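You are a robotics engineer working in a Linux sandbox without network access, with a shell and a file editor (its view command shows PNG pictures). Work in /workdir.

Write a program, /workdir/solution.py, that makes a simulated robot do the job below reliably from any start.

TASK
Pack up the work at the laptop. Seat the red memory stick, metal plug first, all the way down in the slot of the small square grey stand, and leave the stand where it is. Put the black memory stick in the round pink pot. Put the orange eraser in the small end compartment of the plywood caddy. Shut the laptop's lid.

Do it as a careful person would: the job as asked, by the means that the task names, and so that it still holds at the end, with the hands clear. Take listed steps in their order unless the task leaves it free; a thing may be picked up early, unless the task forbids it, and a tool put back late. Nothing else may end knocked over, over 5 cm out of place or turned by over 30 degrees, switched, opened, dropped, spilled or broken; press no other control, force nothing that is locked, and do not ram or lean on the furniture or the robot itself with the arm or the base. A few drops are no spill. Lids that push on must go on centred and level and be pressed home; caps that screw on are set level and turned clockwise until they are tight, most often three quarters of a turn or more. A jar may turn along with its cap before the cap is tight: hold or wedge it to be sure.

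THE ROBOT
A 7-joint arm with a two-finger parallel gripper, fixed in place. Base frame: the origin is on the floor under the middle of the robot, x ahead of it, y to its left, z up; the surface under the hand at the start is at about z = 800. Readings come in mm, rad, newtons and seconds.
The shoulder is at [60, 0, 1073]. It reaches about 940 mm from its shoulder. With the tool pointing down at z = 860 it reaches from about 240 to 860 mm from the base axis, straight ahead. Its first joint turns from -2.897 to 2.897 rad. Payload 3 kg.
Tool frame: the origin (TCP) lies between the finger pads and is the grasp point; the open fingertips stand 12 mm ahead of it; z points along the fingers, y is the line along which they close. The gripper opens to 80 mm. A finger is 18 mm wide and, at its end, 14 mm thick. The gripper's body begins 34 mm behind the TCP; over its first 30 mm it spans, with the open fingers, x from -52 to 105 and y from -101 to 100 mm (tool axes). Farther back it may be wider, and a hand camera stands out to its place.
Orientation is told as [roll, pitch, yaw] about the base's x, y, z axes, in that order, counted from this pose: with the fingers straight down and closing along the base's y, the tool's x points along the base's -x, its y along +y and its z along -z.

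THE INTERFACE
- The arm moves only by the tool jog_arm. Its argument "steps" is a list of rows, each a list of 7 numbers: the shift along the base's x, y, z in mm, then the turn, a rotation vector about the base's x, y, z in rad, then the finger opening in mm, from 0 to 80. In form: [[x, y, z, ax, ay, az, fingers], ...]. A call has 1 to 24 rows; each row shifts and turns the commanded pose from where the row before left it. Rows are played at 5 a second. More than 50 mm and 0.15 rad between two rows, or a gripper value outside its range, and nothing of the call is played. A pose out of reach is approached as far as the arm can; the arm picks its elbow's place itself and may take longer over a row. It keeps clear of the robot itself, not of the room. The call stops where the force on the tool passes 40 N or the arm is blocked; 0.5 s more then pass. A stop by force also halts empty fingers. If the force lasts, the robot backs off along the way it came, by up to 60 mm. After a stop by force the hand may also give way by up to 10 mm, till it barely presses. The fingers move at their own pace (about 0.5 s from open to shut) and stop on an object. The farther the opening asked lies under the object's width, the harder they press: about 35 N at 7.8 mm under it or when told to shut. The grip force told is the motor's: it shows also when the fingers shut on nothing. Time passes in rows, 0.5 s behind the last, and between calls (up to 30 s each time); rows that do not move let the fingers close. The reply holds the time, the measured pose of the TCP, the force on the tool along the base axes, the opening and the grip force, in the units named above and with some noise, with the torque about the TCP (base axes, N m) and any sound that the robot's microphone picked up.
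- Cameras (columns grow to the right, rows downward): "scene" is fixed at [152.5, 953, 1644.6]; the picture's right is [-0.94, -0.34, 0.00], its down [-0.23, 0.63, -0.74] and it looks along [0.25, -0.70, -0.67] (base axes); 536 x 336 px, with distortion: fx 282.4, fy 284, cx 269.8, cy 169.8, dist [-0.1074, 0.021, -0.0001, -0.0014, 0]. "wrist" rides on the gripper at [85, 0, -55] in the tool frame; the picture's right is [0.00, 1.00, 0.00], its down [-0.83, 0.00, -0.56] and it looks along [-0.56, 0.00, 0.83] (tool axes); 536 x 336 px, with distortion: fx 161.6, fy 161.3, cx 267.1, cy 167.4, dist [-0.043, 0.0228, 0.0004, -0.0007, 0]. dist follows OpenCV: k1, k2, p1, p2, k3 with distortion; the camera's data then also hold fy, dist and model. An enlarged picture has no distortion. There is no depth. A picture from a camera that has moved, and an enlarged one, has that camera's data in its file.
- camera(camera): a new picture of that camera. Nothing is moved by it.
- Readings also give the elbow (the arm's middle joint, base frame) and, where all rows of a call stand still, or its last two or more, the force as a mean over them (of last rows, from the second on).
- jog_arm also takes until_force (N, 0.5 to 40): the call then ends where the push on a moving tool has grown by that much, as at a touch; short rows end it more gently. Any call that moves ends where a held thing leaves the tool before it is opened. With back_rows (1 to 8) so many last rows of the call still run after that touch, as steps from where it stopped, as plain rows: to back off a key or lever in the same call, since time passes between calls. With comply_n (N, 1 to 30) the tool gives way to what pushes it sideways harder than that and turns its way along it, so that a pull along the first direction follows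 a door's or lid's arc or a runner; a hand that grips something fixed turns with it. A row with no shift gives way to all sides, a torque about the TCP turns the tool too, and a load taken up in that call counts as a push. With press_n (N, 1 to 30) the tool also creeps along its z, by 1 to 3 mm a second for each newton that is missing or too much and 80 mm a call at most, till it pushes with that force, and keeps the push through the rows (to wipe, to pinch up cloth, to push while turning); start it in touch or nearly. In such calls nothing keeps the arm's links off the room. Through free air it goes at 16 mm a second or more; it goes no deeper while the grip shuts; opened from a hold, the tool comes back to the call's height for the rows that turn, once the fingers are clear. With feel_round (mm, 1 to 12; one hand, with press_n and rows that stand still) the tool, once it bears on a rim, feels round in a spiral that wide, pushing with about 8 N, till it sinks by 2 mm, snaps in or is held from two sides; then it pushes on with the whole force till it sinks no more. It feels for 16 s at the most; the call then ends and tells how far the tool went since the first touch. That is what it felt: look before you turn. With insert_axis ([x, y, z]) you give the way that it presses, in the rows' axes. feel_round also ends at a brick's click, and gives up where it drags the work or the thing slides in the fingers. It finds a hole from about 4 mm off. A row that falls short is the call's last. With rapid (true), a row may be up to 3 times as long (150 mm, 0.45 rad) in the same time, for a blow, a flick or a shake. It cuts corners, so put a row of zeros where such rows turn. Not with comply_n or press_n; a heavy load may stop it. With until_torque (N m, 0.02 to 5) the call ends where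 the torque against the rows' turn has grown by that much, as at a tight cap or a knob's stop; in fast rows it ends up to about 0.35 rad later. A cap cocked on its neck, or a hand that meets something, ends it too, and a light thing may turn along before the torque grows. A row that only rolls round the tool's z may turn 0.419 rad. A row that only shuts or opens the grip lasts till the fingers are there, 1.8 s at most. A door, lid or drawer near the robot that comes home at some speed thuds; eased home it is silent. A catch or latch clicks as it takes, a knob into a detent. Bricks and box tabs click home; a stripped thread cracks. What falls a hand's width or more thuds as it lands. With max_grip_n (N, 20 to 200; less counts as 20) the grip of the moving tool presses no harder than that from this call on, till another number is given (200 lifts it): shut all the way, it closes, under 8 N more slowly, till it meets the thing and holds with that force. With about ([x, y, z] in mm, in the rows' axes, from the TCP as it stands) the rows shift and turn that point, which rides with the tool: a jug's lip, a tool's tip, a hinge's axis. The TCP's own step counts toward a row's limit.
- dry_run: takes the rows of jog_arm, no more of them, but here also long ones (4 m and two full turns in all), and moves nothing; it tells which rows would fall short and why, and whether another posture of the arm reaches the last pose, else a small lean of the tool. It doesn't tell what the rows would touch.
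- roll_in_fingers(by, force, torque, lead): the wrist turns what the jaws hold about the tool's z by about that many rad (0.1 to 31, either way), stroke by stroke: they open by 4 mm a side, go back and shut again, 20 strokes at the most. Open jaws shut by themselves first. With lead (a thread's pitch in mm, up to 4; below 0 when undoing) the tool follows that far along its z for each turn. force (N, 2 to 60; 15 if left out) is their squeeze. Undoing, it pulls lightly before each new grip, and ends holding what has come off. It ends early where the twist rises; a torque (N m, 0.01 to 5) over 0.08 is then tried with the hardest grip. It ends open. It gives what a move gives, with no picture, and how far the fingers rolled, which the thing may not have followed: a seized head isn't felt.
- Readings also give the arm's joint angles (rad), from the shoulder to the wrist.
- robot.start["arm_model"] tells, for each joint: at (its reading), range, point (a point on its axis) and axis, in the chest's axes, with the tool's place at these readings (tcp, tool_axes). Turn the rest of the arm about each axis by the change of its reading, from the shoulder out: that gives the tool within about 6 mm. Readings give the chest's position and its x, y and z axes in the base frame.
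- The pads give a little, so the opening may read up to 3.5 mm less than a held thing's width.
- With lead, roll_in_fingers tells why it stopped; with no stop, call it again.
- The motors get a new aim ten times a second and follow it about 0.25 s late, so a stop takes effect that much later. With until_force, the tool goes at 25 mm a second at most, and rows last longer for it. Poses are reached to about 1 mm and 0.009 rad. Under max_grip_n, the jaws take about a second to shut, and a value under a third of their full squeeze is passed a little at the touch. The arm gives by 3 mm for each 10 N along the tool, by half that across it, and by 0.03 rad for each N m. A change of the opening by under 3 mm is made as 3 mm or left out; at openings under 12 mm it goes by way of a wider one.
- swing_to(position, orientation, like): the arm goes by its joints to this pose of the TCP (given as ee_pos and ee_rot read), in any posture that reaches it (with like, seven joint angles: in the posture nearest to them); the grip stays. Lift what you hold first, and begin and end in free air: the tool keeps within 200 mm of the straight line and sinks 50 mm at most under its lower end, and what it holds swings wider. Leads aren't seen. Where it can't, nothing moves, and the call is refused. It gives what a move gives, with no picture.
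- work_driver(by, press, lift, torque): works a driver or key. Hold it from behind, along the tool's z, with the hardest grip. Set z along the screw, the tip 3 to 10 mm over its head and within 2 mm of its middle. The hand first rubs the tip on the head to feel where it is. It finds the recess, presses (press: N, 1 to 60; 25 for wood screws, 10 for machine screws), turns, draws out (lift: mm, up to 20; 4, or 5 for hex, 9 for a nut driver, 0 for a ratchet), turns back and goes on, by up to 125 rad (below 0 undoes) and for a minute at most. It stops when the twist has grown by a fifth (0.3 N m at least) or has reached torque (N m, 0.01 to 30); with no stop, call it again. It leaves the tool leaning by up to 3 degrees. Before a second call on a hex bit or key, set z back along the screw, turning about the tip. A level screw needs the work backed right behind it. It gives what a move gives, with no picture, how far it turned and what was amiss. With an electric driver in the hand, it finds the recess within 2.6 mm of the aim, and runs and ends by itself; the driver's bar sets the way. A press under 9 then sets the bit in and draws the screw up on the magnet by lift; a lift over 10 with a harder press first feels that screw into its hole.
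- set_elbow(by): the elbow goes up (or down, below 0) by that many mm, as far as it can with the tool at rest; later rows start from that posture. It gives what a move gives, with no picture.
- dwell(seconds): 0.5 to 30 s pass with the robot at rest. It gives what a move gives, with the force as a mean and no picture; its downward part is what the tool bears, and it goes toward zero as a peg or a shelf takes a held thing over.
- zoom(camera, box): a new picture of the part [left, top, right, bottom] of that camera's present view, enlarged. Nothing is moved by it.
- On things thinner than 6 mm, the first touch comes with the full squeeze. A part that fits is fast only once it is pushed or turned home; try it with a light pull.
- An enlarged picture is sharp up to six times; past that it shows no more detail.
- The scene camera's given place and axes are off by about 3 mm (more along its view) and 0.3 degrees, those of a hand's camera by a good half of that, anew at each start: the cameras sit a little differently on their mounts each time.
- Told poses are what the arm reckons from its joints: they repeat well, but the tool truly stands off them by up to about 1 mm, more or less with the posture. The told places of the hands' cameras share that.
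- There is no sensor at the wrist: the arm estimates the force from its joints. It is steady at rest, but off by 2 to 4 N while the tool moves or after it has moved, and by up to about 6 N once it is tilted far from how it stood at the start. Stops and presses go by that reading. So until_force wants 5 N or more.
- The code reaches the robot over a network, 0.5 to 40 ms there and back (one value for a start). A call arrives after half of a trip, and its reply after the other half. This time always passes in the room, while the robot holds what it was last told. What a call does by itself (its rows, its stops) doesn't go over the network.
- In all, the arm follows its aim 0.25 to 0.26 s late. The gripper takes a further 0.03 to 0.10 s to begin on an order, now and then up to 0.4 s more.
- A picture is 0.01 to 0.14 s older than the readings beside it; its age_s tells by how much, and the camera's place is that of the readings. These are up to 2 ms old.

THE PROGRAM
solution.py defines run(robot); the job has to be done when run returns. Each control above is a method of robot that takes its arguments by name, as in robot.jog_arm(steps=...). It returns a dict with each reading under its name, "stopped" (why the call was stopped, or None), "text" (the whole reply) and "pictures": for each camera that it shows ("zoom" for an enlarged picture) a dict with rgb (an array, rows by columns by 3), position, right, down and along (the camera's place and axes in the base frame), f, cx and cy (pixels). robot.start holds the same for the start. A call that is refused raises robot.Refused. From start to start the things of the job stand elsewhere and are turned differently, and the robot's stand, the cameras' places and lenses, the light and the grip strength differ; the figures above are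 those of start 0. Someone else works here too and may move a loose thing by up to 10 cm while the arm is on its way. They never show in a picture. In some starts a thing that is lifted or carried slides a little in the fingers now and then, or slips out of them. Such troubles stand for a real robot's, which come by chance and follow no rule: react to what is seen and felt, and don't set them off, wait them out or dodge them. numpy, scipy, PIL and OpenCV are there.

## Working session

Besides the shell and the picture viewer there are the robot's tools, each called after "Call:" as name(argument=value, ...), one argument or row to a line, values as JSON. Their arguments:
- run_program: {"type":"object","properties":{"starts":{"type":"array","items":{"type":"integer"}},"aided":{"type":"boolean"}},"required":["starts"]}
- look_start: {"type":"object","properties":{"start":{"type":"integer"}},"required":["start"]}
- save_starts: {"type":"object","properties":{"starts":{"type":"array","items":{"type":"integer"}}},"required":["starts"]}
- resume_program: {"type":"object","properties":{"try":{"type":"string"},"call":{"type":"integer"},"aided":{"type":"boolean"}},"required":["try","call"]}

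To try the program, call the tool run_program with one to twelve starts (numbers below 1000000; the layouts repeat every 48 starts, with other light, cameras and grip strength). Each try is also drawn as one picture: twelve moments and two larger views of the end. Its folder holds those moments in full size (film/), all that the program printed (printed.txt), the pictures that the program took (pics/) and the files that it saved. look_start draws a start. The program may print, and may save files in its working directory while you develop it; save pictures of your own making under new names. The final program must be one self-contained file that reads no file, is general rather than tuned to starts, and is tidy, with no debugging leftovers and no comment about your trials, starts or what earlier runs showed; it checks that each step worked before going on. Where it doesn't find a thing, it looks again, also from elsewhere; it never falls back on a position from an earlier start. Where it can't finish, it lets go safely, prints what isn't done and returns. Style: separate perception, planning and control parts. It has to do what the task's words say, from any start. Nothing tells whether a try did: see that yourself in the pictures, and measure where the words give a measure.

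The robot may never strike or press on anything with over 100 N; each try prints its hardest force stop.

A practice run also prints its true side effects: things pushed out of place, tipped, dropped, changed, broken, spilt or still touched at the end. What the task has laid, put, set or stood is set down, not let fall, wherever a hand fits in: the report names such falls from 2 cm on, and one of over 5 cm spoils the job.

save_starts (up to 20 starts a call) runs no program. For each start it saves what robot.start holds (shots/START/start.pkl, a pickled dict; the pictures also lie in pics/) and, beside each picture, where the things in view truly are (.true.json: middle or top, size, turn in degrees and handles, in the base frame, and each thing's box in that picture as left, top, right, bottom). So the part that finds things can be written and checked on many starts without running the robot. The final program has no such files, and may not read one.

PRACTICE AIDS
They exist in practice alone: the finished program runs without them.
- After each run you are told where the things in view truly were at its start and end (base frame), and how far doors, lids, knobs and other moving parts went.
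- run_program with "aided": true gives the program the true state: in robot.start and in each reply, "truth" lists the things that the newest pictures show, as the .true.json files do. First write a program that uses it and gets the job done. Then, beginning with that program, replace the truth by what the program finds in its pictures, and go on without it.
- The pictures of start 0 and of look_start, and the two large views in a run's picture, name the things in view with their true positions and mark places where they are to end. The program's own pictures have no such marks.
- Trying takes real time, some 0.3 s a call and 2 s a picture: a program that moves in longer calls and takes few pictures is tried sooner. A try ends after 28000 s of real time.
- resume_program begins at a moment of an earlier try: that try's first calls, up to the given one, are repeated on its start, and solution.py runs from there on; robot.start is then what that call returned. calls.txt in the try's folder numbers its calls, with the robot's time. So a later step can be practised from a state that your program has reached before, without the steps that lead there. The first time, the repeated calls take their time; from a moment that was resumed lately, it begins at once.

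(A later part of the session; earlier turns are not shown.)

```bash
cd /workdir && ls -la . src dev runs && wc -l src/* dev/* && cat src/10_head.py src/20_robot.py
```

```text
.:
total 52
drwxr-xr-x  9 agent agent  4096 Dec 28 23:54 .
drwxr-xr-x 22 root  root   4096 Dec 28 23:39 ..
drwxr-xr-x  2 agent agent  4096 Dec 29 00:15 dev
drwxr-xr-x  2 agent agent  4096 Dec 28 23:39 pics
drwxr-xr-x  9 agent agent  4096 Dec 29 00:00 runs
drwxr-xr-x 42 agent agent  4096 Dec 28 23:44 shots
-rw-r--r--  1 agent agent 13986 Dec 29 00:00 solution.py
drwxr-xr-x  2 agent agent  4096 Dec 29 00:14 src
drwxr-xr-x  3 agent agent  4096 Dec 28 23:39 start0
drwxr-xr-x  2 agent agent  4096 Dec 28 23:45 view

dev:
total 88
drwxr-xr-x 2 agent agent 4096 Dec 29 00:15 .
drwxr-xr-x 9 agent agent 4096 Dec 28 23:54 ..
-rw-r--r-- 1 agent agent 2076 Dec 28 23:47 base.py
-rw-r--r-- 1 agent agent 1001 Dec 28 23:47 ex1.py
-rw-r--r-- 1 agent agent  830 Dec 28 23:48 ex2.py
-rw-r--r-- 1 agent agent 2697 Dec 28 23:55 ex3.py
-rw-r--r-- 1 agent agent 1152 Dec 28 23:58 ex4.py
-rw-r--r-- 1 agent agent  797 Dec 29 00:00 ex5.py
-rw-r--r-- 1 agent agent 1064 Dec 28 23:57 exh.py
-rw-r--r-- 1 agent agent  882 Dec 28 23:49 grid.py
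-rw-r--r-- 1 agent agent  877 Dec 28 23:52 kin.py
-rw-r--r-- 1 agent agent  562 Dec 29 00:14 lib.py
-rw-r--r-- 1 agent agent  329 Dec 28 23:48 m.py
-rw-r--r-- 1 agent agent  711 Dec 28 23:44 mont.py
-rw-r--r-- 1 agent agent 1256 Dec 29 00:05 ortho.py
-rw-r--r-- 1 agent agent  308 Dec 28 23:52 t1.py
-rw-r--r-- 1 agent agent 1083 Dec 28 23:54 t2.py
-rw-r--r-- 1 agent agent 1932 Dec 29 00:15 t3.py
-rw-r--r-- 1 agent agent  747 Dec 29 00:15 t4.py
-rw-r--r-- 1 agent agent  536 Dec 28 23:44 tab.py
-rw-r--r-- 1 agent agent  870 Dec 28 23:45 tab2.py
-rw-r--r-- 1 agent agent 1482 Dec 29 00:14 truth.py

runs:
total 36
drwxr-xr-x 9 agent agent 4096 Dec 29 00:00 .
drwxr-xr-x 9 agent agent 4096 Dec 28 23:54 ..
drwxr-xr-x 3 agent agent 4096 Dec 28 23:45 003_start11
drwxr-xr-x 4 agent agent 4096 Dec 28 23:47 004_start4
drwxr-xr-x 4 agent agent 4096 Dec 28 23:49 005_start4
drwxr-xr-x 4 agent agent 4096 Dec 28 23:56 006_start27
drwxr-xr-x 4 agent agent 4096 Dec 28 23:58 007_start27
drwxr-xr-x 4 agent agent 4096 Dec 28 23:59 008_start27
drwxr-xr-x 4 agent agent 4096 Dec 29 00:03 009_start11

src:
total 52
drwxr-xr-x 2 agent agent  4096 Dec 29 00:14 .
drwxr-xr-x 9 agent agent  4096 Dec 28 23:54 ..
-rw-r--r-- 1 agent agent  3963 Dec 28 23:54 10_head.py
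-rw-r--r-- 1 agent agent  6084 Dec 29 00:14 20_robot.py
-rw-r--r-- 1 agent agent  5853 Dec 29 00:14 30_things.py
-rw-r--r-- 1 agent agent 24040 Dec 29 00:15 50_plan.py
  141 src/10_head.py
  111 src/20_robot.py
  132 src/30_things.py
  494 src/50_plan.py
   46 dev/base.py
   21 dev/ex1.py
   18 dev/ex2.py
   37 dev/ex3.py
   20 dev/ex4.py
   16 dev/ex5.py
   13 dev/exh.py
   18 dev/grid.py
   18 dev/kin.py
   11 dev/lib.py
    6 dev/m.py
   18 dev/mont.py
   24 dev/ortho.py
    6 dev/t1.py
   21 dev/t2.py
   29 dev/t3.py
   13 dev/t4.py
   10 dev/tab.py
   15 dev/tab2.py
   22 dev/truth.py
 1260 total
"""Pack up the work at the laptop.

The red memory stick is seated in its stand, the black one goes into the pot, the eraser
into the end compartment of the caddy, and the laptop's lid is shut.

Parts: geometry, the robot's model, perception, planning, control, and the job itself.
Lengths are in mm and angles in rad, in the robot's base frame unless a name says otherwise.
"""
from dataclasses import dataclass, field, replace

import cv2
import numpy as np
from scipy import ndimage
from scipy.optimize import least_squares
from scipy.spatial.transform import Rotation

# ======================================================================================
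# Geometry
# ======================================================================================

TABLE = 800.0
UP = np.array([0.0, 0.0, 1.0])
TOOL_DOWN = np.diag([-1.0, 1.0, -1.0])
rad = np.radians


def dot(a, b):
    return (a * b).sum(-1)


def norm(v):
    return np.linalg.norm(v, axis=-1)


def unit(v):
    return v / norm(v)[..., None]


def wrap(angle, period=2 * np.pi):
    return (angle + period / 2) % period - period / 2


def turn(axis, angle):
    """Rotation matrix (or matrices) about an axis."""
    return Rotation.from_rotvec(np.asarray(angle, float)[..., None] * np.asarray(axis, float)).as_matrix()


def turn_x(angle):
    return turn([1, 0, 0], angle)


def turn_y(angle):
    return turn([0, 1, 0], angle)


def turn_z(angle):
    return turn([0, 0, 1], angle)


def rotvec(matrix):
    return Rotation.from_matrix(matrix).as_rotvec()


def heading(v):
    return np.arctan2(v[..., 1], v[..., 0])


def level(angle):
    """The level unit vector with this heading."""
    return np.stack([np.cos(angle), np.sin(angle), np.zeros_like(angle)], -1)


def grid(*axes):
    """Every combination of the given values, one flat array for each axis."""
    return [g.ravel() for g in np.meshgrid(*axes, indexing="ij")]


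@dataclass
class Pose:
    """A place and its axes (columns of R); both may carry leading batch dimensions."""
    p: np.ndarray
    R: np.ndarray

    @staticmethod
    def flat(x, y, z, yaw):
        return Pose(np.array([x, y, z], float), turn_z(yaw))

    @property
    def yaw(self):
        return heading(self.R[..., 0])

    def __matmul__(self, other):
        return Pose(self.p + (self.R @ other.p[..., None])[..., 0], self.R @ other.R)

    def __getitem__(self, index):
        return Pose(self.p[index], self.R[index])

    def inverse(self):
        back = np.swapaxes(self.R, -1, -2)
        return Pose(-(back @ self.p[..., None])[..., 0], back)

    def place(self, points):
        """Points of this frame in the parent frame."""
        points = np.asarray(points, float)
        if self.p.ndim == 1:
            return points @ self.R.T + self.p
        return points @ np.swapaxes(self.R, -1, -2) + self.p[..., None, :]

    def local(self, points):
        return (np.asarray(points, float) - self.p) @ self.R

    def shifted(self, by):
        return Pose(self.p + by, self.R)

    def towards(self, other, shares):
        """Poses on the straight way to another."""
        shares = np.asarray(shares, float)
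        turns = turn(rotvec(other.R @ self.R.T), shares)
        return Pose(self.p + shares[:, None] * (other.p - self.p), turns @ self.R)

    def gap(self, other):
        """Distance and angle to another pose."""
        return norm(other.p - self.p), norm(rotvec(other.R @ self.R.T))


@dataclass
class Box:
    pose: Pose
    half: np.ndarray

    @staticmethod
    def spanning(frame, low, high):
        low, high = np.array(low, float), np.array(high, float)
        return Box(Pose(frame.place((low + high) / 2), frame.R), (high - low) / 2)

    def distance(self, points):
        excess = np.abs(self.pose.local(points)) - self.half
        return norm(np.maximum(excess, 0)) + np.minimum(excess.max(-1), 0)

    def corners(self):
        return self.pose.place(np.stack(grid(*[[-1, 1]] * 3), -1) * self.half)


# ======================================================================================
# Models: the robot's kinematics and outline
# ======================================================================================

SHOULDER = np.array([60.0, 0.0, 1073.0])
UPPER_ARM, FOREARM, ELBOW_KINK, WRIST_OFFSET, TOOL_LENGTH = 316.0, 384.0, 82.5, 88.0, 207.0
JOINT_LOW = np.array([-2.862, -1.728, -2.862, 0.105, -2.862, -0.576, -3.648])
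JOINT_HIGH = np.array([2.862, 1.728, 2.862, 3.037, 2.862, 3.124, 2.077])
FINGER_TIP, FINGER_HALF_WIDTH, WIDE_OPEN = 12.0, 9.0, 80.0
CAMERA_IN_TOOL = Pose(np.array([85.0, 0.0, -55.0]),
                      np.array([[0.0, -0.827, -0.562], [1.0, 0.0, 0.0], [0.0, -0.562, 0.827]]))


def arm_frames(joints):
    """The tool's pose and the arm's axes and joint centres, for joint angles (..., 7)."""
    joints = np.moveaxis(np.asarray(joints, float), -1, 0)[..., None]
    c, s = np.cos(joints), np.sin(joints)
    shoulder_axis = np.concatenate([-s[0], c[0], 0 * s[0]], -1)
    upper = np.concatenate([c[0] * s[1], s[0] * s[1], c[1]], -1)
    elbow_axis = c[2] * shoulder_axis + s[2] * np.cross(upper, shoulder_axis)
    kink = np.cross(elbow_axis, upper)
    fore = c[3] * upper + s[3] * kink
    elbow = SHOULDER + UPPER_ARM * upper + ELBOW_KINK * kink
    wrist = elbow + FOREARM * fore - ELBOW_KINK * np.cross(elbow_axis, fore)
    wrist_axis = c[4] * elbow_axis + s[4] * np.cross(fore, elbow_axis)
    z = c[5] * fore + s[5] * np.cross(wrist_axis, fore)
    offset = np.cross(z, wrist_axis)
    x = -c[6] * offset - s[6] * np.cross(z, offset)
    tool = Pose(wrist + WRIST_OFFSET * offset + TOOL_LENGTH * z, np.stack([x, np.cross(z, x), z], -1))
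    return tool, dict(elbow=elbow, elbow_axis=elbow_axis, fore=fore, wrist=wrist,
                      wrist_axis=wrist_axis, offset=offset, z=z)


def postures(tool, last_joint):
    """Joint angles (N, M, 7) for N tool poses, four for each value of the last joint; NaN if none."""
    def angle_about(axis, start, end):
        return np.arctan2(dot(np.cross(start, end), axis), dot(start, end))

    x, y, z = (tool.R[:, None, :, k] for k in range(3))
    q7 = np.broadcast_to(last_joint, (len(tool.p), np.shape(last_joint)[-1]))
    offset = -np.cos(q7)[..., None] * x + np.sin(q7)[..., None] * y
    span = tool.p[:, None] - TOOL_LENGTH * z - WRIST_OFFSET * offset - SHOULDER
    a = 2 * (UPPER_ARM * FOREARM - ELBOW_KINK ** 2)
    b = 2 * ELBOW_KINK * (UPPER_ARM + FOREARM)
    rest = dot(span, span) - UPPER_ARM ** 2 - FOREARM ** 2 - 2 * ELBOW_KINK ** 2
    found = []
    with np.errstate(invalid="ignore", divide="ignore"):
        q4 = np.arctan2(b, a) + np.arccos(rest / np.hypot(a, b))
        c4, s4 = np.cos(q4)[..., None], np.sin(q4)[..., None]
        along = UPPER_ARM * c4 + ELBOW_KINK * s4 + FOREARM
        across = -UPPER_ARM * s4 + ELBOW_KINK * (c4 - 1)
        spread = np.arccos(along[..., 0] / np.hypot(dot(offset, span), dot(z, span)))
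        for side in (1, -1):
            q6 = wrap(np.arctan2(dot(offset, span), dot(z, span)) + side * spread - 1.3) + 1.3
            fore = np.cos(q6)[..., None] * z + np.sin(q6)[..., None] * offset
            normal = (span - along * fore) / across
            elbow_axis = np.cross(fore, normal)
            upper = c4 * fore - s4 * normal
            q5 = angle_about(fore, elbow_axis, np.cross(offset, z))
            for lean in (1, -1):
                q1 = heading(lean * upper)
                q2 = lean * np.arccos(np.clip(upper[..., 2], -1, 1))
                q3 = angle_about(upper, level(q1 + np.pi / 2), elbow_axis)
                found.append(np.stack([q1, q2, q3, q4, q5, q6, q7], -1))
    found = np.concatenate(found, 1)
    found[~((found > JOINT_LOW) & (found < JOINT_HIGH)).all(-1)] = np.nan
    return found


def _row(start, end, count, radius):
    return np.c_[np.linspace(start, end, count), np.full(count, radius)]


HAND_SPHERES = np.vstack([
    _row((0, -82, -53), (0, 82, -53), 11, 20), _row((0, -75, -80), (0, 75, -80), 7, 27),
    _row((14, -94, -39), (14, 94, -39), 24, 5.5), _row((-14, -94, -39), (-14, 94, -39), 24, 5.5),
    _row((0, 50, -112), (0, 92, -104), 3, 13),                                    # cable
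    _row((0, 0, -122), (0, 0, -250), 5, 46), _row((-14, -66, -128), (14, -66, -128), 2, 25),
    _row((32, 0, -94), (78, 0, -76), 6, 7),                                       # camera's stalk
    _row((91, -5, -65), (91, 5, -65), 2, 17),                                     # camera
    _row((-46, -11, -51), (-46, 11, -51), 4, 8), _row((-41, -6, -66), (-41, 6, -66), 2, 16)])


def finger_spheres(opening):
    """Spheres (x, y, z, radius) along both fingers, in the tool's frame."""
    one = np.array([(x, opening / 2 + y, z, r) for x in (-4, 4) for y, z, r in
                    ((5, 7, 5), (9, 7, 5), (7, -2, 7), (14, -12, 6), (18, -25, 8))])
    return np.vstack([one, one * [1, -1, 1, 1]])


def arm_spheres(joints):
    """Centres (..., K, 3) and radii (K) that cover the arm from its elbow to its wrist."""
    _, f = arm_frames(joints)
    wrist, fore, side = f["wrist"], f["fore"], f["wrist_axis"]
    parts = [(wrist - 8 * side, 52), (wrist + 44 * f["offset"], 50), (wrist + 60 * side, 48),
             (wrist + 88 * f["offset"] - 38 * f["z"], 48),
             (wrist - 55 * fore + 80 * side, 40), (wrist - 105 * fore + 90 * side, 38),
             (wrist - 155 * fore + 68 * side, 45), (wrist - 205 * fore + 20 * side, 58),
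             (wrist - 260 * fore, 58), (wrist - 320 * fore, 60),
             (f["elbow"] + 50 * f["elbow_axis"], 62), (f["elbow"] - 50 * f["elbow_axis"], 62)]
    return np.stack([c for c, _ in parts], -2), np.array([r for _, r in parts], float)


def self_clearance(centres, radii):
    """Least distance of spheres from the robot's own column and the plate it stands on."""
    column = np.clip(centres[..., 2], 740, SHOULDER[2])
    to_column = np.hypot(norm(centres[..., :2] - SHOULDER[:2]), centres[..., 2] - column) - 75
    to_shoulder = norm(centres - SHOULDER) - 110
    return (np.minimum(to_column, to_shoulder) - radii).min(-1)
```

```bash
cd /workdir && cat src/30_things.py
```

```text
# ======================================================================================
# Models: the things
# ======================================================================================

@dataclass(frozen=True)
class Shape:
    """A small thing to be carried. Its frame lies in the middle of its coloured part, x lengthwise."""
    name: str
    colour: str
    half: tuple          # half sizes of the coloured part
    rounding: float      # radius of that part's edges
    ends: tuple          # x of the two ends of the whole thing
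    holdable: tuple      # range of x over which the jaws may take it

    @property
    def middle(self):
        return np.array([sum(self.ends) / 2, 0.0, 0.0])

    def outline(self):
        """Points along the long edges, as spheres."""
        x, y, z = grid(np.linspace(*self.ends, 7), [-1, 1], [-1, 1])
        slim = np.where((x < self.holdable[0] - 1) | (x > self.holdable[1] + 1), 0.72, 1.0)
        return np.c_[x, y * self.half[1] * slim, z * self.half[2] * slim, np.zeros_like(x)]

    def box(self, pose):
        _, y, z = self.half
        return Box.spanning(pose, (self.ends[0], -y, -z), (self.ends[1], y, z))


# A stick's x points to its plug, the eraser's to its bare end.
RED_STICK = Shape("red stick", "red", (15.5, 8.0, 4.0), 1.8, (-22.5, 27.5), (-15.5, 15.5))
BLACK_STICK = replace(RED_STICK, name="black stick", colour="black")
ERASER = Shape("eraser", "orange", (19.0, 11.0, 6.0), 0.5, (-20.5, 41.5), (-20.5, 41.5))
CARRIED = (RED_STICK, BLACK_STICK, ERASER)
PLUG_LENGTH = 12.0

# The stand's frame lies in the mouth of its slot, x along the slot.
STAND_HALF, STAND_HEIGHT, SLOT_HALF = (25.0, 20.0), 16.0, (6.35, 2.55)
# The pot's and the caddy's frames lie on the table; the caddy's x points to its small end compartment.
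POT_HEIGHT, POT_RADIUS, POT_MOUTH, POT_FLOOR = 45.0, 27.0, 20.0, 3.0
CADDY_HALF, CADDY_HEIGHT, CADDY_WALL, CADDY_FLOOR = (150.0, 68.5), 66.0, 3.0, 4.0
CADDY_DIVIDERS = (6.0, 60.0, 81.0)
COMPARTMENT = ((82.5, -65.5), (147.0, 65.5))
# The laptop's frame lies in the middle of its hinge, x towards its back.
LAPTOP_HALF_WIDTH, LAPTOP_DEPTH, HINGE_HEIGHT, LID_BACK = 155.0, 218.0, 12.0, 4.0
# The bench's frame lies on its back edge, x into the wall.
WALL_HOOKS, SHELF_DEPTH, SHELF_HEIGHT = 32.0, 250.0, 415.0


def lid_frame(laptop, angle):
    """x runs from the hinge to the lid's free edge, z out of the screen."""
    return laptop @ Pose(np.zeros(np.shape(angle) + (3,)), turn_y(np.pi + angle))


def stand_box(stand):
    return Box.spanning(stand, (-STAND_HALF[0], -STAND_HALF[1], -STAND_HEIGHT), (*STAND_HALF, 0))


def laptop_base_box(laptop):
    return Box.spanning(laptop, (-LAPTOP_DEPTH, -LAPTOP_HALF_WIDTH, -HINGE_HEIGHT), (4, LAPTOP_HALF_WIDTH, -2))


def caddy_boxes(caddy):
    """The walls of the end compartment, and the rest as a block with room for what stands in it."""
    (x0, _), (x1, y1) = COMPARTMENT
    length, width = CADDY_HALF
    spans = [((-length, -width, 0), (x0, width, CADDY_HEIGHT)),
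             ((x1, -width, 0), (length, width, CADDY_HEIGHT)),
             ((x0, y1, 0), (x1, width, CADDY_HEIGHT)), ((x0, -width, 0), (x1, -y1, CADDY_HEIGHT)),
             ((5, -width, 0), (62, width, 120))]
    spans += [((60, -half, 0), (79, half, top)) for half, top in ((20, 128), (35, 124), (48, 116), (62, 104))]
    return [Box.spanning(caddy, *span) for span in spans]


def pot_boxes(pot):
    """The pot's wall as eight staves."""
    return [Box.spanning(pot @ Pose.flat(0, 0, 0, a), (POT_MOUTH, -11, 0), (POT_RADIUS, 11, POT_HEIGHT))
            for a in np.arange(8) * np.pi / 4]


@dataclass
class FloorPlan:
    """A map of the bench top: for each cell, how far it lies from clutter and from anything but bare wood."""
    origin: np.ndarray
    cell: float
    to_low_clutter: np.ndarray
    to_tall_clutter: np.ndarray
    to_covered: np.ndarray

    def read(self, layer, points):
        index = np.rint((points[..., :2] - self.origin) / self.cell).astype(int)
        index = np.clip(index, 0, np.array(layer.shape) - 1)
        return layer[index[..., 0], index[..., 1]]


@dataclass
class Scene:
    """Where things are thought to be, by name; a thing in the hand or not yet found has no entry."""
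    poses: dict = field(default_factory=dict)
    lid_angle: float = rad(100)
    plan: FloorPlan = None

    def obstacles(self, without=()):
        known = {name: pose for name, pose in self.poses.items() if name not in without}
        boxes = [shape.box(known[shape.name]) for shape in CARRIED if shape.name in known]
        if "stand" in known:
            boxes.append(stand_box(known["stand"]))
        if "pot" in known:
            boxes += pot_boxes(known["pot"])
        if "caddy" in known:
            boxes += caddy_boxes(known["caddy"])
        if "laptop" in known:
            boxes.append(laptop_base_box(known["laptop"]))
            if "lid" not in without:
                boxes.append(Box.spanning(lid_frame(known["laptop"], self.lid_angle),
                                          (0, -LAPTOP_HALF_WIDTH, -LID_BACK), (LAPTOP_DEPTH, LAPTOP_HALF_WIDTH, 3)))
        if "bench" in known:
            boxes += [Box.spanning(known["bench"], (-depth, -3000, low), (500, 3000, high)) for depth, low, high in
                      ((0, -500, 1500), (WALL_HOOKS, 120, 200), (SHELF_DEPTH, SHELF_HEIGHT, 1500))]
        return boxes

    def support_heights(self, point):
        """Heights of the surfaces on which a thing near this point may rest."""
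        tops = [TABLE]
        for name, outline in (("stand", stand_box), ("laptop", laptop_base_box)):
            if name in self.poses:
                box = outline(self.poses[name])
                if box.distance(np.r_[point[:2], box.pose.p[2]]) < 8:
                    tops.append(box.pose.p[2] + box.half[2])
        return tops
```

```bash
cd /workdir && cat src/50_plan.py
```

```text
# ======================================================================================
# Planning
# ======================================================================================

class NoWay(Exception):
    """A step can't be planned or carried out as things stand."""


@dataclass
class Load:
    """A thing in the hand: its shape, its pose in the tool's frame, and its width between the jaws."""
    shape: Shape
    in_tool: Pose
    width: float

    def spheres(self):
        outline = self.shape.outline()
        return np.c_[self.in_tool.place(outline[:, :3]), outline[:, 3]]


@dataclass
class Reach:
    """A pose for the tool, the straight way into it, and the posture in which that way begins."""
    tool: Pose
    way_out: np.ndarray
    joints: np.ndarray
    cost: float
    clearance: float
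    index: int

    @property
    def entry(self):
        return self.tool.shifted(self.way_out)


def shortfall(value, wanted):
    """0 where the value is at least what is wanted, rising to 1 where it is 0."""
    return (np.maximum(wanted - value, 0) / wanted) ** 2


def finger_corners(opening):
    x, y, side = grid([-FINGER_HALF_WIDTH, FINGER_HALF_WIDTH], [0, 14], [-1, 1])
    return np.c_[x, side * (opening / 2 + y), np.full(len(x), FINGER_TIP)]


class Space:
    """Clearances and postures of the arm among the things of a scene."""
    LOW_CLUTTER, TALL_CLUTTER = TABLE + 34, TABLE + 105
    LAST_JOINT_VALUES = np.arange(JOINT_LOW[6] + 0.02, JOINT_HIGH[6], 0.035)

    def __init__(self, scene, opening, load=None, without=()):
        self.plan = scene.plan
        self.boxes = scene.obstacles(without)
        self.fingers = finger_spheres(opening)
        self.carried = load.spheres() if load else np.zeros((0, 4))

    def from_boxes(self, centres, radii, horizon=60.0):
        least = np.full(centres.shape[:-2], horizon)
        flat = centres.reshape(-1, 3)
        bounds = Box(Pose((flat.max(0) + flat.min(0)) / 2, np.eye(3)), (flat.max(0) - flat.min(0)) / 2)
        for box in self.boxes:
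            if box.distance(bounds.pose.p) < norm(bounds.half) + radii.max() + horizon:
                least = np.minimum(least, (box.distance(centres) - radii).min(-1))
        return least

    def _from_clutter(self, centres, radii, layer, top):
        beside = self.plan.read(layer, centres)
        return (np.hypot(beside, np.maximum(centres[..., 2] - top, 0)) - radii).min(-1)

    def _solid_clearance(self, centres, radii):
        least = np.minimum(self.from_boxes(centres, radii), (centres[..., 2] - radii).min(-1) - TABLE)
        if self.plan:
            tall = self._from_clutter(centres, radii, self.plan.to_tall_clutter, self.TALL_CLUTTER)
            least = np.minimum(least, tall)
        return np.minimum(least, self_clearance(centres, radii))

    def hand_clearance(self, tools, carried=None):
        """Least distance of the hand and its load from things; only fingers and load may near the table."""
        body = self._solid_clearance(tools.place(HAND_SPHERES[:, :3]), HAND_SPHERES[:, 3])
        tip = np.vstack([self.fingers, self.carried])
        return np.minimum(body, self.from_boxes(tools.place(tip[:, :3]), tip[:, 3]))

    def clutter_cost(self, tools):
        """Whatever is not bare wood may stand a little proud, so a hand low over it is second best."""
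        if not self.plan:
            return 0.0
        gap = self._from_clutter(tools.place(HAND_SPHERES[:, :3]), HAND_SPHERES[:, 3],
                                 self.plan.to_low_clutter, self.LOW_CLUTTER)
        return 3 * np.minimum(shortfall(gap, 10), 4)

    def clearance(self, joints):
        """Least distance of the whole arm, with fingers and load, from everything."""
        tools, _ = arm_frames(joints)
        tip = np.vstack([self.fingers, self.carried])
        over_table = (tools.place(tip[:, :3])[..., 2] - tip[:, 3]).min(-1) - TABLE
        return np.minimum.reduce([self.hand_clearance(tools), over_table, self._solid_clearance(*arm_spheres(joints))])

    def posture_cost(self, joints):
        _, frames = arm_frames(joints)
        margin = np.minimum(joints - JOINT_LOW, JOINT_HIGH - joints)
        margin[..., 3] = np.minimum(2.5 * (JOINT_HIGH[3] - joints[..., 3]), 0.8 * (joints[..., 3] - 0.5))
        gap = self._solid_clearance(*arm_spheres(joints))
        elbow_low = np.maximum(SHOULDER[2] + 80 - frames["elbow"][..., 2], 0) / 40
        return (5 * shortfall(margin, 0.3).sum(-1) + 8 * shortfall(gap, 35) + np.where(gap < 4, np.inf, 0)
                + 2 * frames["elbow_axis"][..., 2] ** 2 + elbow_low + 0.25 * joints[..., 2] ** 2
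                + 0.1 * joints[..., 4] ** 2 + 1.5 * shortfall(np.abs(joints[..., 5]), 0.3))

    def best_postures(self, tools, near, pull=0.1, last_joint=None):
        """For each pose the posture of least cost, and that cost, which is infinite where there is none."""
        options = postures(tools, self.LAST_JOINT_VALUES if last_joint is None else last_joint)
        costs = np.full(options.shape[:2], np.inf)
        real = ~np.isnan(options[..., 0])
        if real.any():
            costs[real] = self.posture_cost(options[real])
            away = np.abs(options - np.reshape(near, (-1, 1, 7))).sum(-1)
            costs[real] += pull * away[real]
        rows, best = np.arange(len(costs)), costs.argmin(1)
        return options[rows, best], costs[rows, best]

    def follow(self, tools, joints):
        """The postures in which the arm gets to these poses by a short move from the given postures."""
        joints = np.reshape(joints, (-1, 7))
        found, costs = self.best_postures(tools, joints, 3.0, joints[:, 6:] + np.linspace(-0.45, 0.45, 37))
        moved = np.abs(found - joints)
        smooth = np.isfinite(costs) & (np.nan_to_num(moved, nan=9).max(-1) < 1.0)
        return found, np.where(smooth, costs - 3.0 * np.nan_to_num(moved).sum(-1), np.inf)

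    def choose(self, tools, ways_out, costs, near, wanted=12.0, least=2.0, pull=0.1, limit=400):
        """The best of many candidate poses, each with its straight way out and its own cost."""
        ways_out = np.broadcast_to(ways_out, tools.p.shape)
        costs = np.broadcast_to(costs, len(tools.p)) + np.where(within_reach(tools), 0, np.inf)
        gap = np.full(len(costs), np.inf)
        for share in np.linspace(0, 1, 1 + int(np.ceil(norm(ways_out).max() / 12))):
            alive = np.flatnonzero(np.isfinite(costs) & (gap >= least))
            if len(alive):
                gap[alive] = np.minimum(gap[alive], self.hand_clearance(tools[alive].shifted(share * ways_out[alive])))
        alive = np.flatnonzero(np.isfinite(costs) & (gap >= least))
        if not len(alive):
            raise NoWay("the hand has no room")
        so_far = costs[alive] + 10 * shortfall(gap[alive], wanted) + self.clutter_cost(tools[alive])
        order, best = np.argsort(so_far)[:limit], None
        for begin in range(0, len(order), 20):
            batch = order[begin:begin + 20]
            if best and so_far[batch[0]] >= best.cost:
                break
            index = alive[batch]
            at_goal, goal_cost = self.best_postures(tools[index], near, pull)
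            at_entry, entry_cost = self.follow(tools[index].shifted(ways_out[index]), np.nan_to_num(at_goal))
            total = so_far[batch] + goal_cost + 0.3 * entry_cost
            k = total.argmin()
            if np.isfinite(total[k]) and (best is None or total[k] < best.cost):
                best = Reach(tools[index[k]], ways_out[index[k]], at_entry[k], total[k], gap[index[k]], index[k])
        if best is None:
            raise NoWay("the arm can't reach it")
        return best

    def _raised(self, joints):
        """Ways from a posture up into free air, each as a list of postures."""
        tool, _ = arm_frames(joints)
        inward = -level(heading(tool.p - SHOULDER))
        ways = [[joints]]
        for drawn_in in (0.0, 0.7):
            way = [joints]
            for height in (40, 80, 130, 190, 250, 320):
                step = height * (UP + drawn_in * inward)
                found, cost = self.follow(tool.shifted(step)[None], way[-1])
                if not np.isfinite(cost[0]):
                    break
                way = way + [found[0]]
                ways.append(way)
        return ways

    def _leg_clearance(self, start, end):
        shares = np.linspace(0, 1, 3 + int(np.abs(end - start).max() / 0.04))[:, None]
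        return self.clearance(start + shares * (end - start)).min()

    def route(self, start, goal, wanted=25.0):
        """Postures through which the arm swings clear of things, as low and as directly as it can."""
        def with_clearance(ways):
            return [(way, min([np.inf] + [self._leg_clearance(a, b) for a, b in zip(way, way[1:])])) for way in ways]

        at_ends = self.clearance(np.array([start, goal])).min()
        enough = min(wanted, at_ends - 2)
        if self._leg_clearance(start, goal) >= enough:
            return [goal]
        pairs = [(up, down, min(up_gap, down_gap)) for up, up_gap in with_clearance(self._raised(start))
                 for down, down_gap in with_clearance(self._raised(goal))]
        best_gap, best = -np.inf, None
        for up, down, gap in sorted(pairs, key=lambda pair: len(pair[0]) + len(pair[1])):
            if gap > best_gap:
                gap = min(gap, self._leg_clearance(up[-1], down[-1]))
            if gap > best_gap:
                best_gap, best = gap, up[1:] + down[::-1]
            if best_gap >= enough:
                break
        if best_gap < min(6.0, enough):
            raise NoWay("there is no clear way for the arm")
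        return best


def within_reach(tools):
    """A quick test: can the wrist lie near enough to the shoulder, and not too near?"""
    z = tools.R[..., 2]
    span = tools.p - TOOL_LENGTH * z - SHOULDER
    along = dot(span, z)
    across = norm(span - along[..., None] * z)
    return (np.hypot(along, across - WRIST_OFFSET) < 716) & (np.hypot(along, across + WRIST_OFFSET) > 215)


# ----- looking -----

def plan_look(space, target, distances, near, slant=rad(35), yaws=None):
    """A pose from which the hand's camera looks steeply down on a point, with nothing in between."""
    yaws = np.arange(0, 2 * np.pi, np.pi / 8) if yaws is None else yaws
    outward = level(heading(target - SHOULDER))
    yaw, pitch, distance, lean, side = grid(yaws, rad([0, 14, 28]), distances, np.linspace(0, slant, 4), [-1, 0, 1])
    R = turn_z(yaw) @ turn_y(pitch) @ TOOL_DOWN
    back = (turn_z(side * rad(70)) @ -outward) * np.sin(lean)[:, None] + np.cos(lean)[:, None] * UP
    tools = Pose(target + distance[:, None] * back - R @ CAMERA_IN_TOOL.p, R)
    sight = np.einsum("nji,nj->ni", R @ CAMERA_IN_TOOL.R, -back)
    in_view = (np.abs(sight[:, 0]) < 0.6 * sight[:, 2]) & (sight[:, 1] < -0.05 * sight[:, 2]) \
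        & (sight[:, 1] > -0.72 * sight[:, 2]) & ((lean > 0) | (side == 0))
    line = target + (np.linspace(0.3, 1, 10)[:, None] * distance)[..., None] * back
    for box in space.boxes:
        in_view &= (box.distance(line) > 12).all(0)
    costs = 6 * lean + 0.02 * (distance - min(distances)) + 0.5 * pitch + np.where(in_view, 0, np.inf)
    return space.choose(tools, np.zeros(3), costs, near, wanted=35, least=15, pull=0.5, limit=120)


# ----- picking up -----

@dataclass
class Grasps:
    """Candidate grasps of one thing: the tool's poses, and the thing's pose in the tool for each."""
    tools: Pose
    in_tool: Pose
    tilt: np.ndarray
    width: float

    def load(self, shape, index):
        return Load(shape, self.in_tool[index], self.width)


def lying_grasps(shape, pose, tilts, pointing, forward=0.0):
    """Grasps across a lying thing. The tool leans so that its fingers point towards the thing's end
    `pointing` (+1 or -1), which sticks out; they hold it at the other end, or `forward` of that, with the
    camera on either side."""
    flat = abs(pose.R[2, 2]) > 0.7
    half_height, width = (shape.half[2], 2 * shape.half[1]) if flat else (shape.half[1], 2 * shape.half[2])
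    tilt, end, camera_ahead = grid(tilts, pointing, [False, True])
    along = pose.yaw + np.where(end > 0, 0, np.pi)
    R = turn_z(along) @ turn_y(-tilt) @ turn_z(np.pi * camera_ahead) @ TOOL_DOWN
    rear = np.where(end > 0, shape.holdable[0], -shape.holdable[1])
    inset = np.interp(tilt, rad([0, 12, 25, 50]), [-8.0, -4.0, 4.0, 7.0]) + 0.5 * (half_height - 4) + forward
    floor_gap = 1.5 + 0.3 * (half_height - 4)
    lowest_corner = pose.p + (rear + inset)[:, None] * level(along) + (floor_gap - half_height) * UP
    corner = np.c_[np.where(camera_ahead, -1, 1) * FINGER_HALF_WIDTH, 0 * tilt, FINGER_TIP + 0 * tilt]
    tools = Pose(lowest_corner - (R @ corner[..., None])[..., 0], R)
    return Grasps(tools, tools.inverse() @ pose, tilt, width)


def open_for(width):
    return width + 18


def pick_way_out(tools):
    return 45 * unit(UP - 0.6 * tools.R[..., 2])


def plan_pick(scene, shape, grasps, near, index=None, costs=0.0):
    space = Space(scene, open_for(grasps.width), without=[shape.name])
    tools = grasps.tools if index is None else grasps.tools[[index]]
    return space.choose(tools, pick_way_out(tools), costs, near, wanted=11, least=3)


def plan_transfer(scene, shape, grasps, near, plan_place, costs=0.0):
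    """The grasp for which picking and placing together cost least: its Reach and Load, and the placing."""
    costs = np.broadcast_to(costs, len(grasps.tilt))
    best, reason = None, NoWay("it has no grasp")
    for index in np.argsort(costs):
        try:
            pick = plan_pick(scene, shape, grasps, near, index, costs[index])
            if best and pick.cost >= best[0]:
                continue
            load = grasps.load(shape, index)
            place = plan_place(load, pick.joints)
        except NoWay as error:
            reason = error
            continue
        if best is None or pick.cost + place.cost < best[0]:
            best = pick.cost + place.cost, pick, load, place
    if best is None:
        raise reason
    return best[1:]


# ----- setting down on the bench -----

def free_spots(scene, near_to, without, count=14, room=45.0):
    """Points of bare bench in easy reach, well away from everything, with a cost for each."""
    x, y = grid(np.arange(-300, 700, 25.0), np.arange(-700, 701, 25.0))
    spots = np.c_[x, y, np.full(len(x), TABLE + 5)]
    gap = scene.plan.read(scene.plan.to_covered, spots)
    for box in scene.obstacles(without):
        gap = np.minimum(gap, box.distance(spots))
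    from_base = norm(spots[:, :2] - SHOULDER[:2])
    costs = norm(spots[:, :2] - near_to[:2]) / 200 + 4 * shortfall(gap, 2 * room) + ((from_base - 430) / 130) ** 2
    chosen = []
    for k in np.argsort(costs):
        if gap[k] >= room and all(norm(spots[k] - spots[j]) > 45 for j in chosen):
            chosen.append(k)
            if len(chosen) == count:
                break
    if not chosen:
        raise NoWay("there is no free spot on the bench")
    return spots[chosen] - 5 * UP, costs[chosen]


def poses_on_spots(spots, spot_costs, attitude, height):
    """A thing in this attitude, turned every way on each spot; the poses and their costs."""
    k, yaw = grid(np.arange(len(spots)), np.arange(0, 2 * np.pi, np.pi / 8))
    return Pose(spots[k] + height * UP, turn_z(yaw) @ attitude), spot_costs[k]


PLUG_DOWN = turn_y(np.pi / 2)


def plan_stand_up(scene, load, near, near_to):
    """Where and how to stand the stick on its plug."""
    name = [load.shape.name]
    things, costs = poses_on_spots(*free_spots(scene, near_to, name), PLUG_DOWN, load.shape.ends[1])
    space = Space(scene, open_for(load.width), load, without=name)
    return space.choose(things @ load.in_tool.inverse(), 45 * UP, costs, near, wanted=13, least=4, pull=0.25)


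def plan_lay_down(scene, load, near, near_to):
    """Where to lay the thing down again so that it is easy to take with a leaning hand."""
    name = [load.shape.name]
    flat = load.width > 2 * load.shape.half[2] + 1
    attitude = np.eye(3) if flat else turn_x(np.pi / 2)
    if (attitude @ load.in_tool.R.T)[2, 2] > 0:
        attitude = attitude @ turn_x(np.pi)
    things, costs = poses_on_spots(*free_spots(scene, near_to, name), attitude, load.shape.half[2 if flat else 1])
    leaning = lying_grasps(load.shape, Pose.flat(0, 0, 0, 0), rad([29]), [1]).tools[0]
    space = Space(scene, open_for(load.width), without=name)
    again = Pose(things.p, turn_z(things.yaw)) @ leaning
    costs = costs + space.best_postures(again, near, 0.0)[1] + 10 * shortfall(space.hand_clearance(again), 11)
    space = Space(scene, open_for(load.width), load, without=name)
    return space.choose(things @ load.in_tool.inverse(), 45 * UP, costs, near, wanted=11, least=3, pull=0.25)


# ----- the stand -----

def upright_grasps(pose):
    """Grasps of a stick that stands on its plug: from above, across its width, leaning either way."""
    tilt, flip = grid(rad([0, 10, -10, 20, 30, 40]), [0, np.pi])
    R = turn_z(heading(pose.R[:, 1]) + np.pi / 2 + flip) @ turn_y(-tilt) @ TOOL_DOWN
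    tools = Pose(pose.p + (10 + 2 * np.abs(np.sin(tilt)))[:, None] * UP - 3.5 * R[..., 2], R)
    return Grasps(tools, tools.inverse() @ pose, tilt, 2 * RED_STICK.half[1])


def seated_stick(stand, turned=0.0):
    turned = np.asarray(turned, float)
    place = np.broadcast_to([0, 0, RED_STICK.ends[1] - PLUG_LENGTH], turned.shape + (3,))
    return stand @ Pose(place, turn_z(turned + np.pi / 2) @ PLUG_DOWN)


def plan_seat(scene, load, near):
    """The tool's pose with the stick home in the slot, and the way down to it."""
    tools = seated_stick(scene.poses["stand"], [0, np.pi]) @ load.in_tool.inverse()
    space = Space(scene, open_for(load.width), without=[load.shape.name, "stand"])
    return space.choose(tools, 50 * UP, 0.0, near, wanted=20, least=3)


def plan_push(scene, point, near):
    """Shut fingertips on a point, from above."""
    yaw, tilt = grid(np.arange(0, 2 * np.pi, np.pi / 8), rad([0, 15, -15]))
    R = turn_z(yaw) @ turn_y(tilt) @ TOOL_DOWN
    space = Space(scene, 0, without=[RED_STICK.name, "stand"])
    return space.choose(Pose(point - FINGER_TIP * R[..., 2], R), 40 * UP, 10 * np.abs(tilt), near, wanted=20, pull=0.3)


# ----- the pot and the caddy -----

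def fall_cost(fall):
    return fall / 6 + np.maximum(fall - 15, 0) / 2.5 + np.maximum(fall - 40, 0)


def plan_into_pot(scene, load, near):
    """The stick hangs steeply in the pot, as low as the fingers, which can't follow it in, allow."""
    pot, shape, opening = scene.poses["pot"], load.shape, load.width + 8
    yaw, pitch = grid(np.arange(0, 2 * np.pi, np.pi / 12), rad(np.arange(-80, 81, 5)))
    R = turn_z(yaw) @ turn_y(pitch) @ TOOL_DOWN
    ends = load.in_tool.place([[x, 0, 0] for x in shape.ends])
    tip, tail = ends[np.argsort(-norm(ends))]
    along = R @ unit(tip - tail)
    lowest_finger = (finger_corners(opening) @ R[:, 2].T).min(0)
    lowest_stick = (load.spheres()[:, :3] @ R[:, 2].T).min(0)
    height = np.maximum(POT_HEIGHT + 3 - lowest_finger, POT_FLOOR + 1 - lowest_stick)
    in_pot = (R @ tip - 18 * along) * [1, 1, 0]
    tools = Pose(pot.p - in_pot + height[:, None] * UP, R)
    fall = height + (R @ load.in_tool.place(shape.middle))[:, 2] - POT_HEIGHT / 2
    from_pot = Space(Scene({"pot": pot}), opening).from_boxes(tools.place(HAND_SPHERES[:, :3]), HAND_SPHERES[:, 3])
    costs = fall_cost(fall) + 10 * shortfall(from_pot, 8) + 4 * (1 + along[:, 2])
    costs[(along[:, 2] > -np.sin(rad(58))) | (from_pot < 3)] = np.inf
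    space = Space(scene, opening, without=[shape.name, "pot"])
    return space.choose(tools, 58 * UP, costs, near, wanted=12, least=3, pull=0.15)


def plan_into_caddy(scene, load, near, seed=0):
    """Searches the tool's poses for one that holds the eraser low in the end compartment, clear of the walls."""
    caddy, random = scene.poses["caddy"], np.random.default_rng(seed)
    space = Space(scene, load.width + 7, load, without=[load.shape.name])
    (x0, y0), (x1, y1) = COMPARTMENT
    outward = level(heading(caddy.place([x1, 0, 0]) - SHOULDER))
    middle, corners = load.in_tool.place(load.shape.middle), load.spheres()[:, :3]

    def candidates(values):
        x, y, lift, yaw, lean_x, lean_y, out_x, out_y = values.T
        lean = Rotation.from_rotvec(np.c_[lean_x, lean_y, 0 * x]).as_matrix()
        R = lean @ turn_z(yaw) @ TOOL_DOWN
        above_lowest = (R @ middle)[:, 2] - (corners @ R[:, 2].T).min(0)
        centre = caddy.place(np.c_[x, y, CADDY_FLOOR + lift + above_lowest])
        tools = Pose(centre - R @ middle, R)
        rise = np.maximum(CADDY_HEIGHT + 14 - CADDY_FLOOR - lift, 20)
        ways_out = rise[:, None] * np.c_[out_x, out_y, np.ones(len(x))]
        fall = np.maximum(lift, lift + above_lowest - load.shape.half[2] - 8)
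        return tools, ways_out, fall_cost(fall)

    def score(values):
        tools, ways_out, costs = candidates(values)
        gap = np.min([space.hand_clearance(tools.shifted(s * ways_out)) for s in (0, 0.15, 0.35, 0.6, 0.85, 1)], 0)
        stretch = np.max([stretched(tools.shifted(s * ways_out)) for s in (0, 1)], 0)
        return costs + 10 * shortfall(gap, 9) + 2 * np.maximum(4 - gap, 0) + np.maximum(stretch - 700, 0) ** 2 / 50

    low = np.array([x0 + 10, y0 + 10, 1.5, -np.inf, -1.2, -1.2, -0.9, -0.9])
    high = np.array([x1 - 10, y1 - 10, 45, np.inf, 1.2, 1.2, 0.9, 0.9])
    lean = rad(22) * np.cross(outward, UP)[:2]
    elites = []
    for yaw in caddy.yaw + np.arange(4) * np.pi / 2:
        mean = np.r_[(x0 + x1) / 2, 0, 14, yaw, lean, 0, 0]
        spread = np.diag(np.square([10, 22, 12, 0.35, 0.3, 0.3, 0.15, 0.15]))
        for generation in range(14):
            values = np.clip(random.multivariate_normal(mean, spread, 130), low, high)
            scores = score(values)
            elite = values[np.argsort(scores)[:20]]
            spread = 0.4 * spread + 0.6 * (elite - mean).T @ (elite - mean) / len(elite)
            mean = elite.mean(0)
            if generation == 5 and scores.min() > 45:
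                break
        elites.append(elite)
    return space.choose(*candidates(np.vstack(elites)), near, wanted=9, least=2.5, pull=0.1)


def stretched(tools):
    """The least distance from the shoulder to the wrist with the tool in these poses."""
    z = tools.R[..., 2]
    span = tools.p - TOOL_LENGTH * z - SHOULDER
    along = dot(span, z)
    return np.hypot(along, norm(span - along[..., None] * z) - WRIST_OFFSET)


# ----- the lid -----

LID_PUSH_RADIUS = LAPTOP_DEPTH - 20


def lid_arc(laptop, side, R, angles):
    """Poses in which the shut fingers lie on the back of the lid, near its free edge, at these angles."""
    lids = lid_frame(laptop, angles)
    on_lid = lids.place(np.array([[LID_PUSH_RADIUS, side, -LID_BACK]]))[:, 0]
    tips = finger_corners(0) @ R.T
    leading = (tips @ lids.R[..., 2].T).max(0)
    return Pose(on_lid - FINGER_TIP * R[:, 2] - (leading - lids.R[..., 2] @ (FINGER_TIP * R[:, 2]))[:, None]
                * lids.R[..., 2], np.broadcast_to(R, lids.R.shape))


def plan_shut_lid(scene, near):
    """The Reach behind the lid, and the place along its edge at which the fingers push."""
    laptop = scene.poses["laptop"]
    side, flip, tilt = grid([0, 35, -35, 70, -70, 105, -105], [0, np.pi], rad([0, 10, 20]))
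    R = turn_z(laptop.yaw) @ turn_y(-tilt) @ turn_z(flip) @ TOOL_DOWN
    angles = np.linspace(scene.lid_angle + rad(7), 0, 8)
    arcs = [lid_arc(laptop, s, r, angles) for s, r in zip(side, R)]
    around = Space(scene, 0, without=["lid"])
    costs = np.abs(side) / 50 + 4 * tilt
    for k, arc in enumerate(arcs):
        beside = Space(scene, 0, without=["laptop"]).hand_clearance(arc).min()
        costs[k] += 10 * shortfall(beside, 25) + (around.best_postures(arc[-1:], near, 0)[1][0] if beside > 5 else np.inf)
    starts = Pose(np.array([arc.p[0] for arc in arcs]), R)
    reach = Space(scene, 0).choose(starts, 50 * UP, costs, near, wanted=12, least=4)
    return reach, side[reach.index]
```

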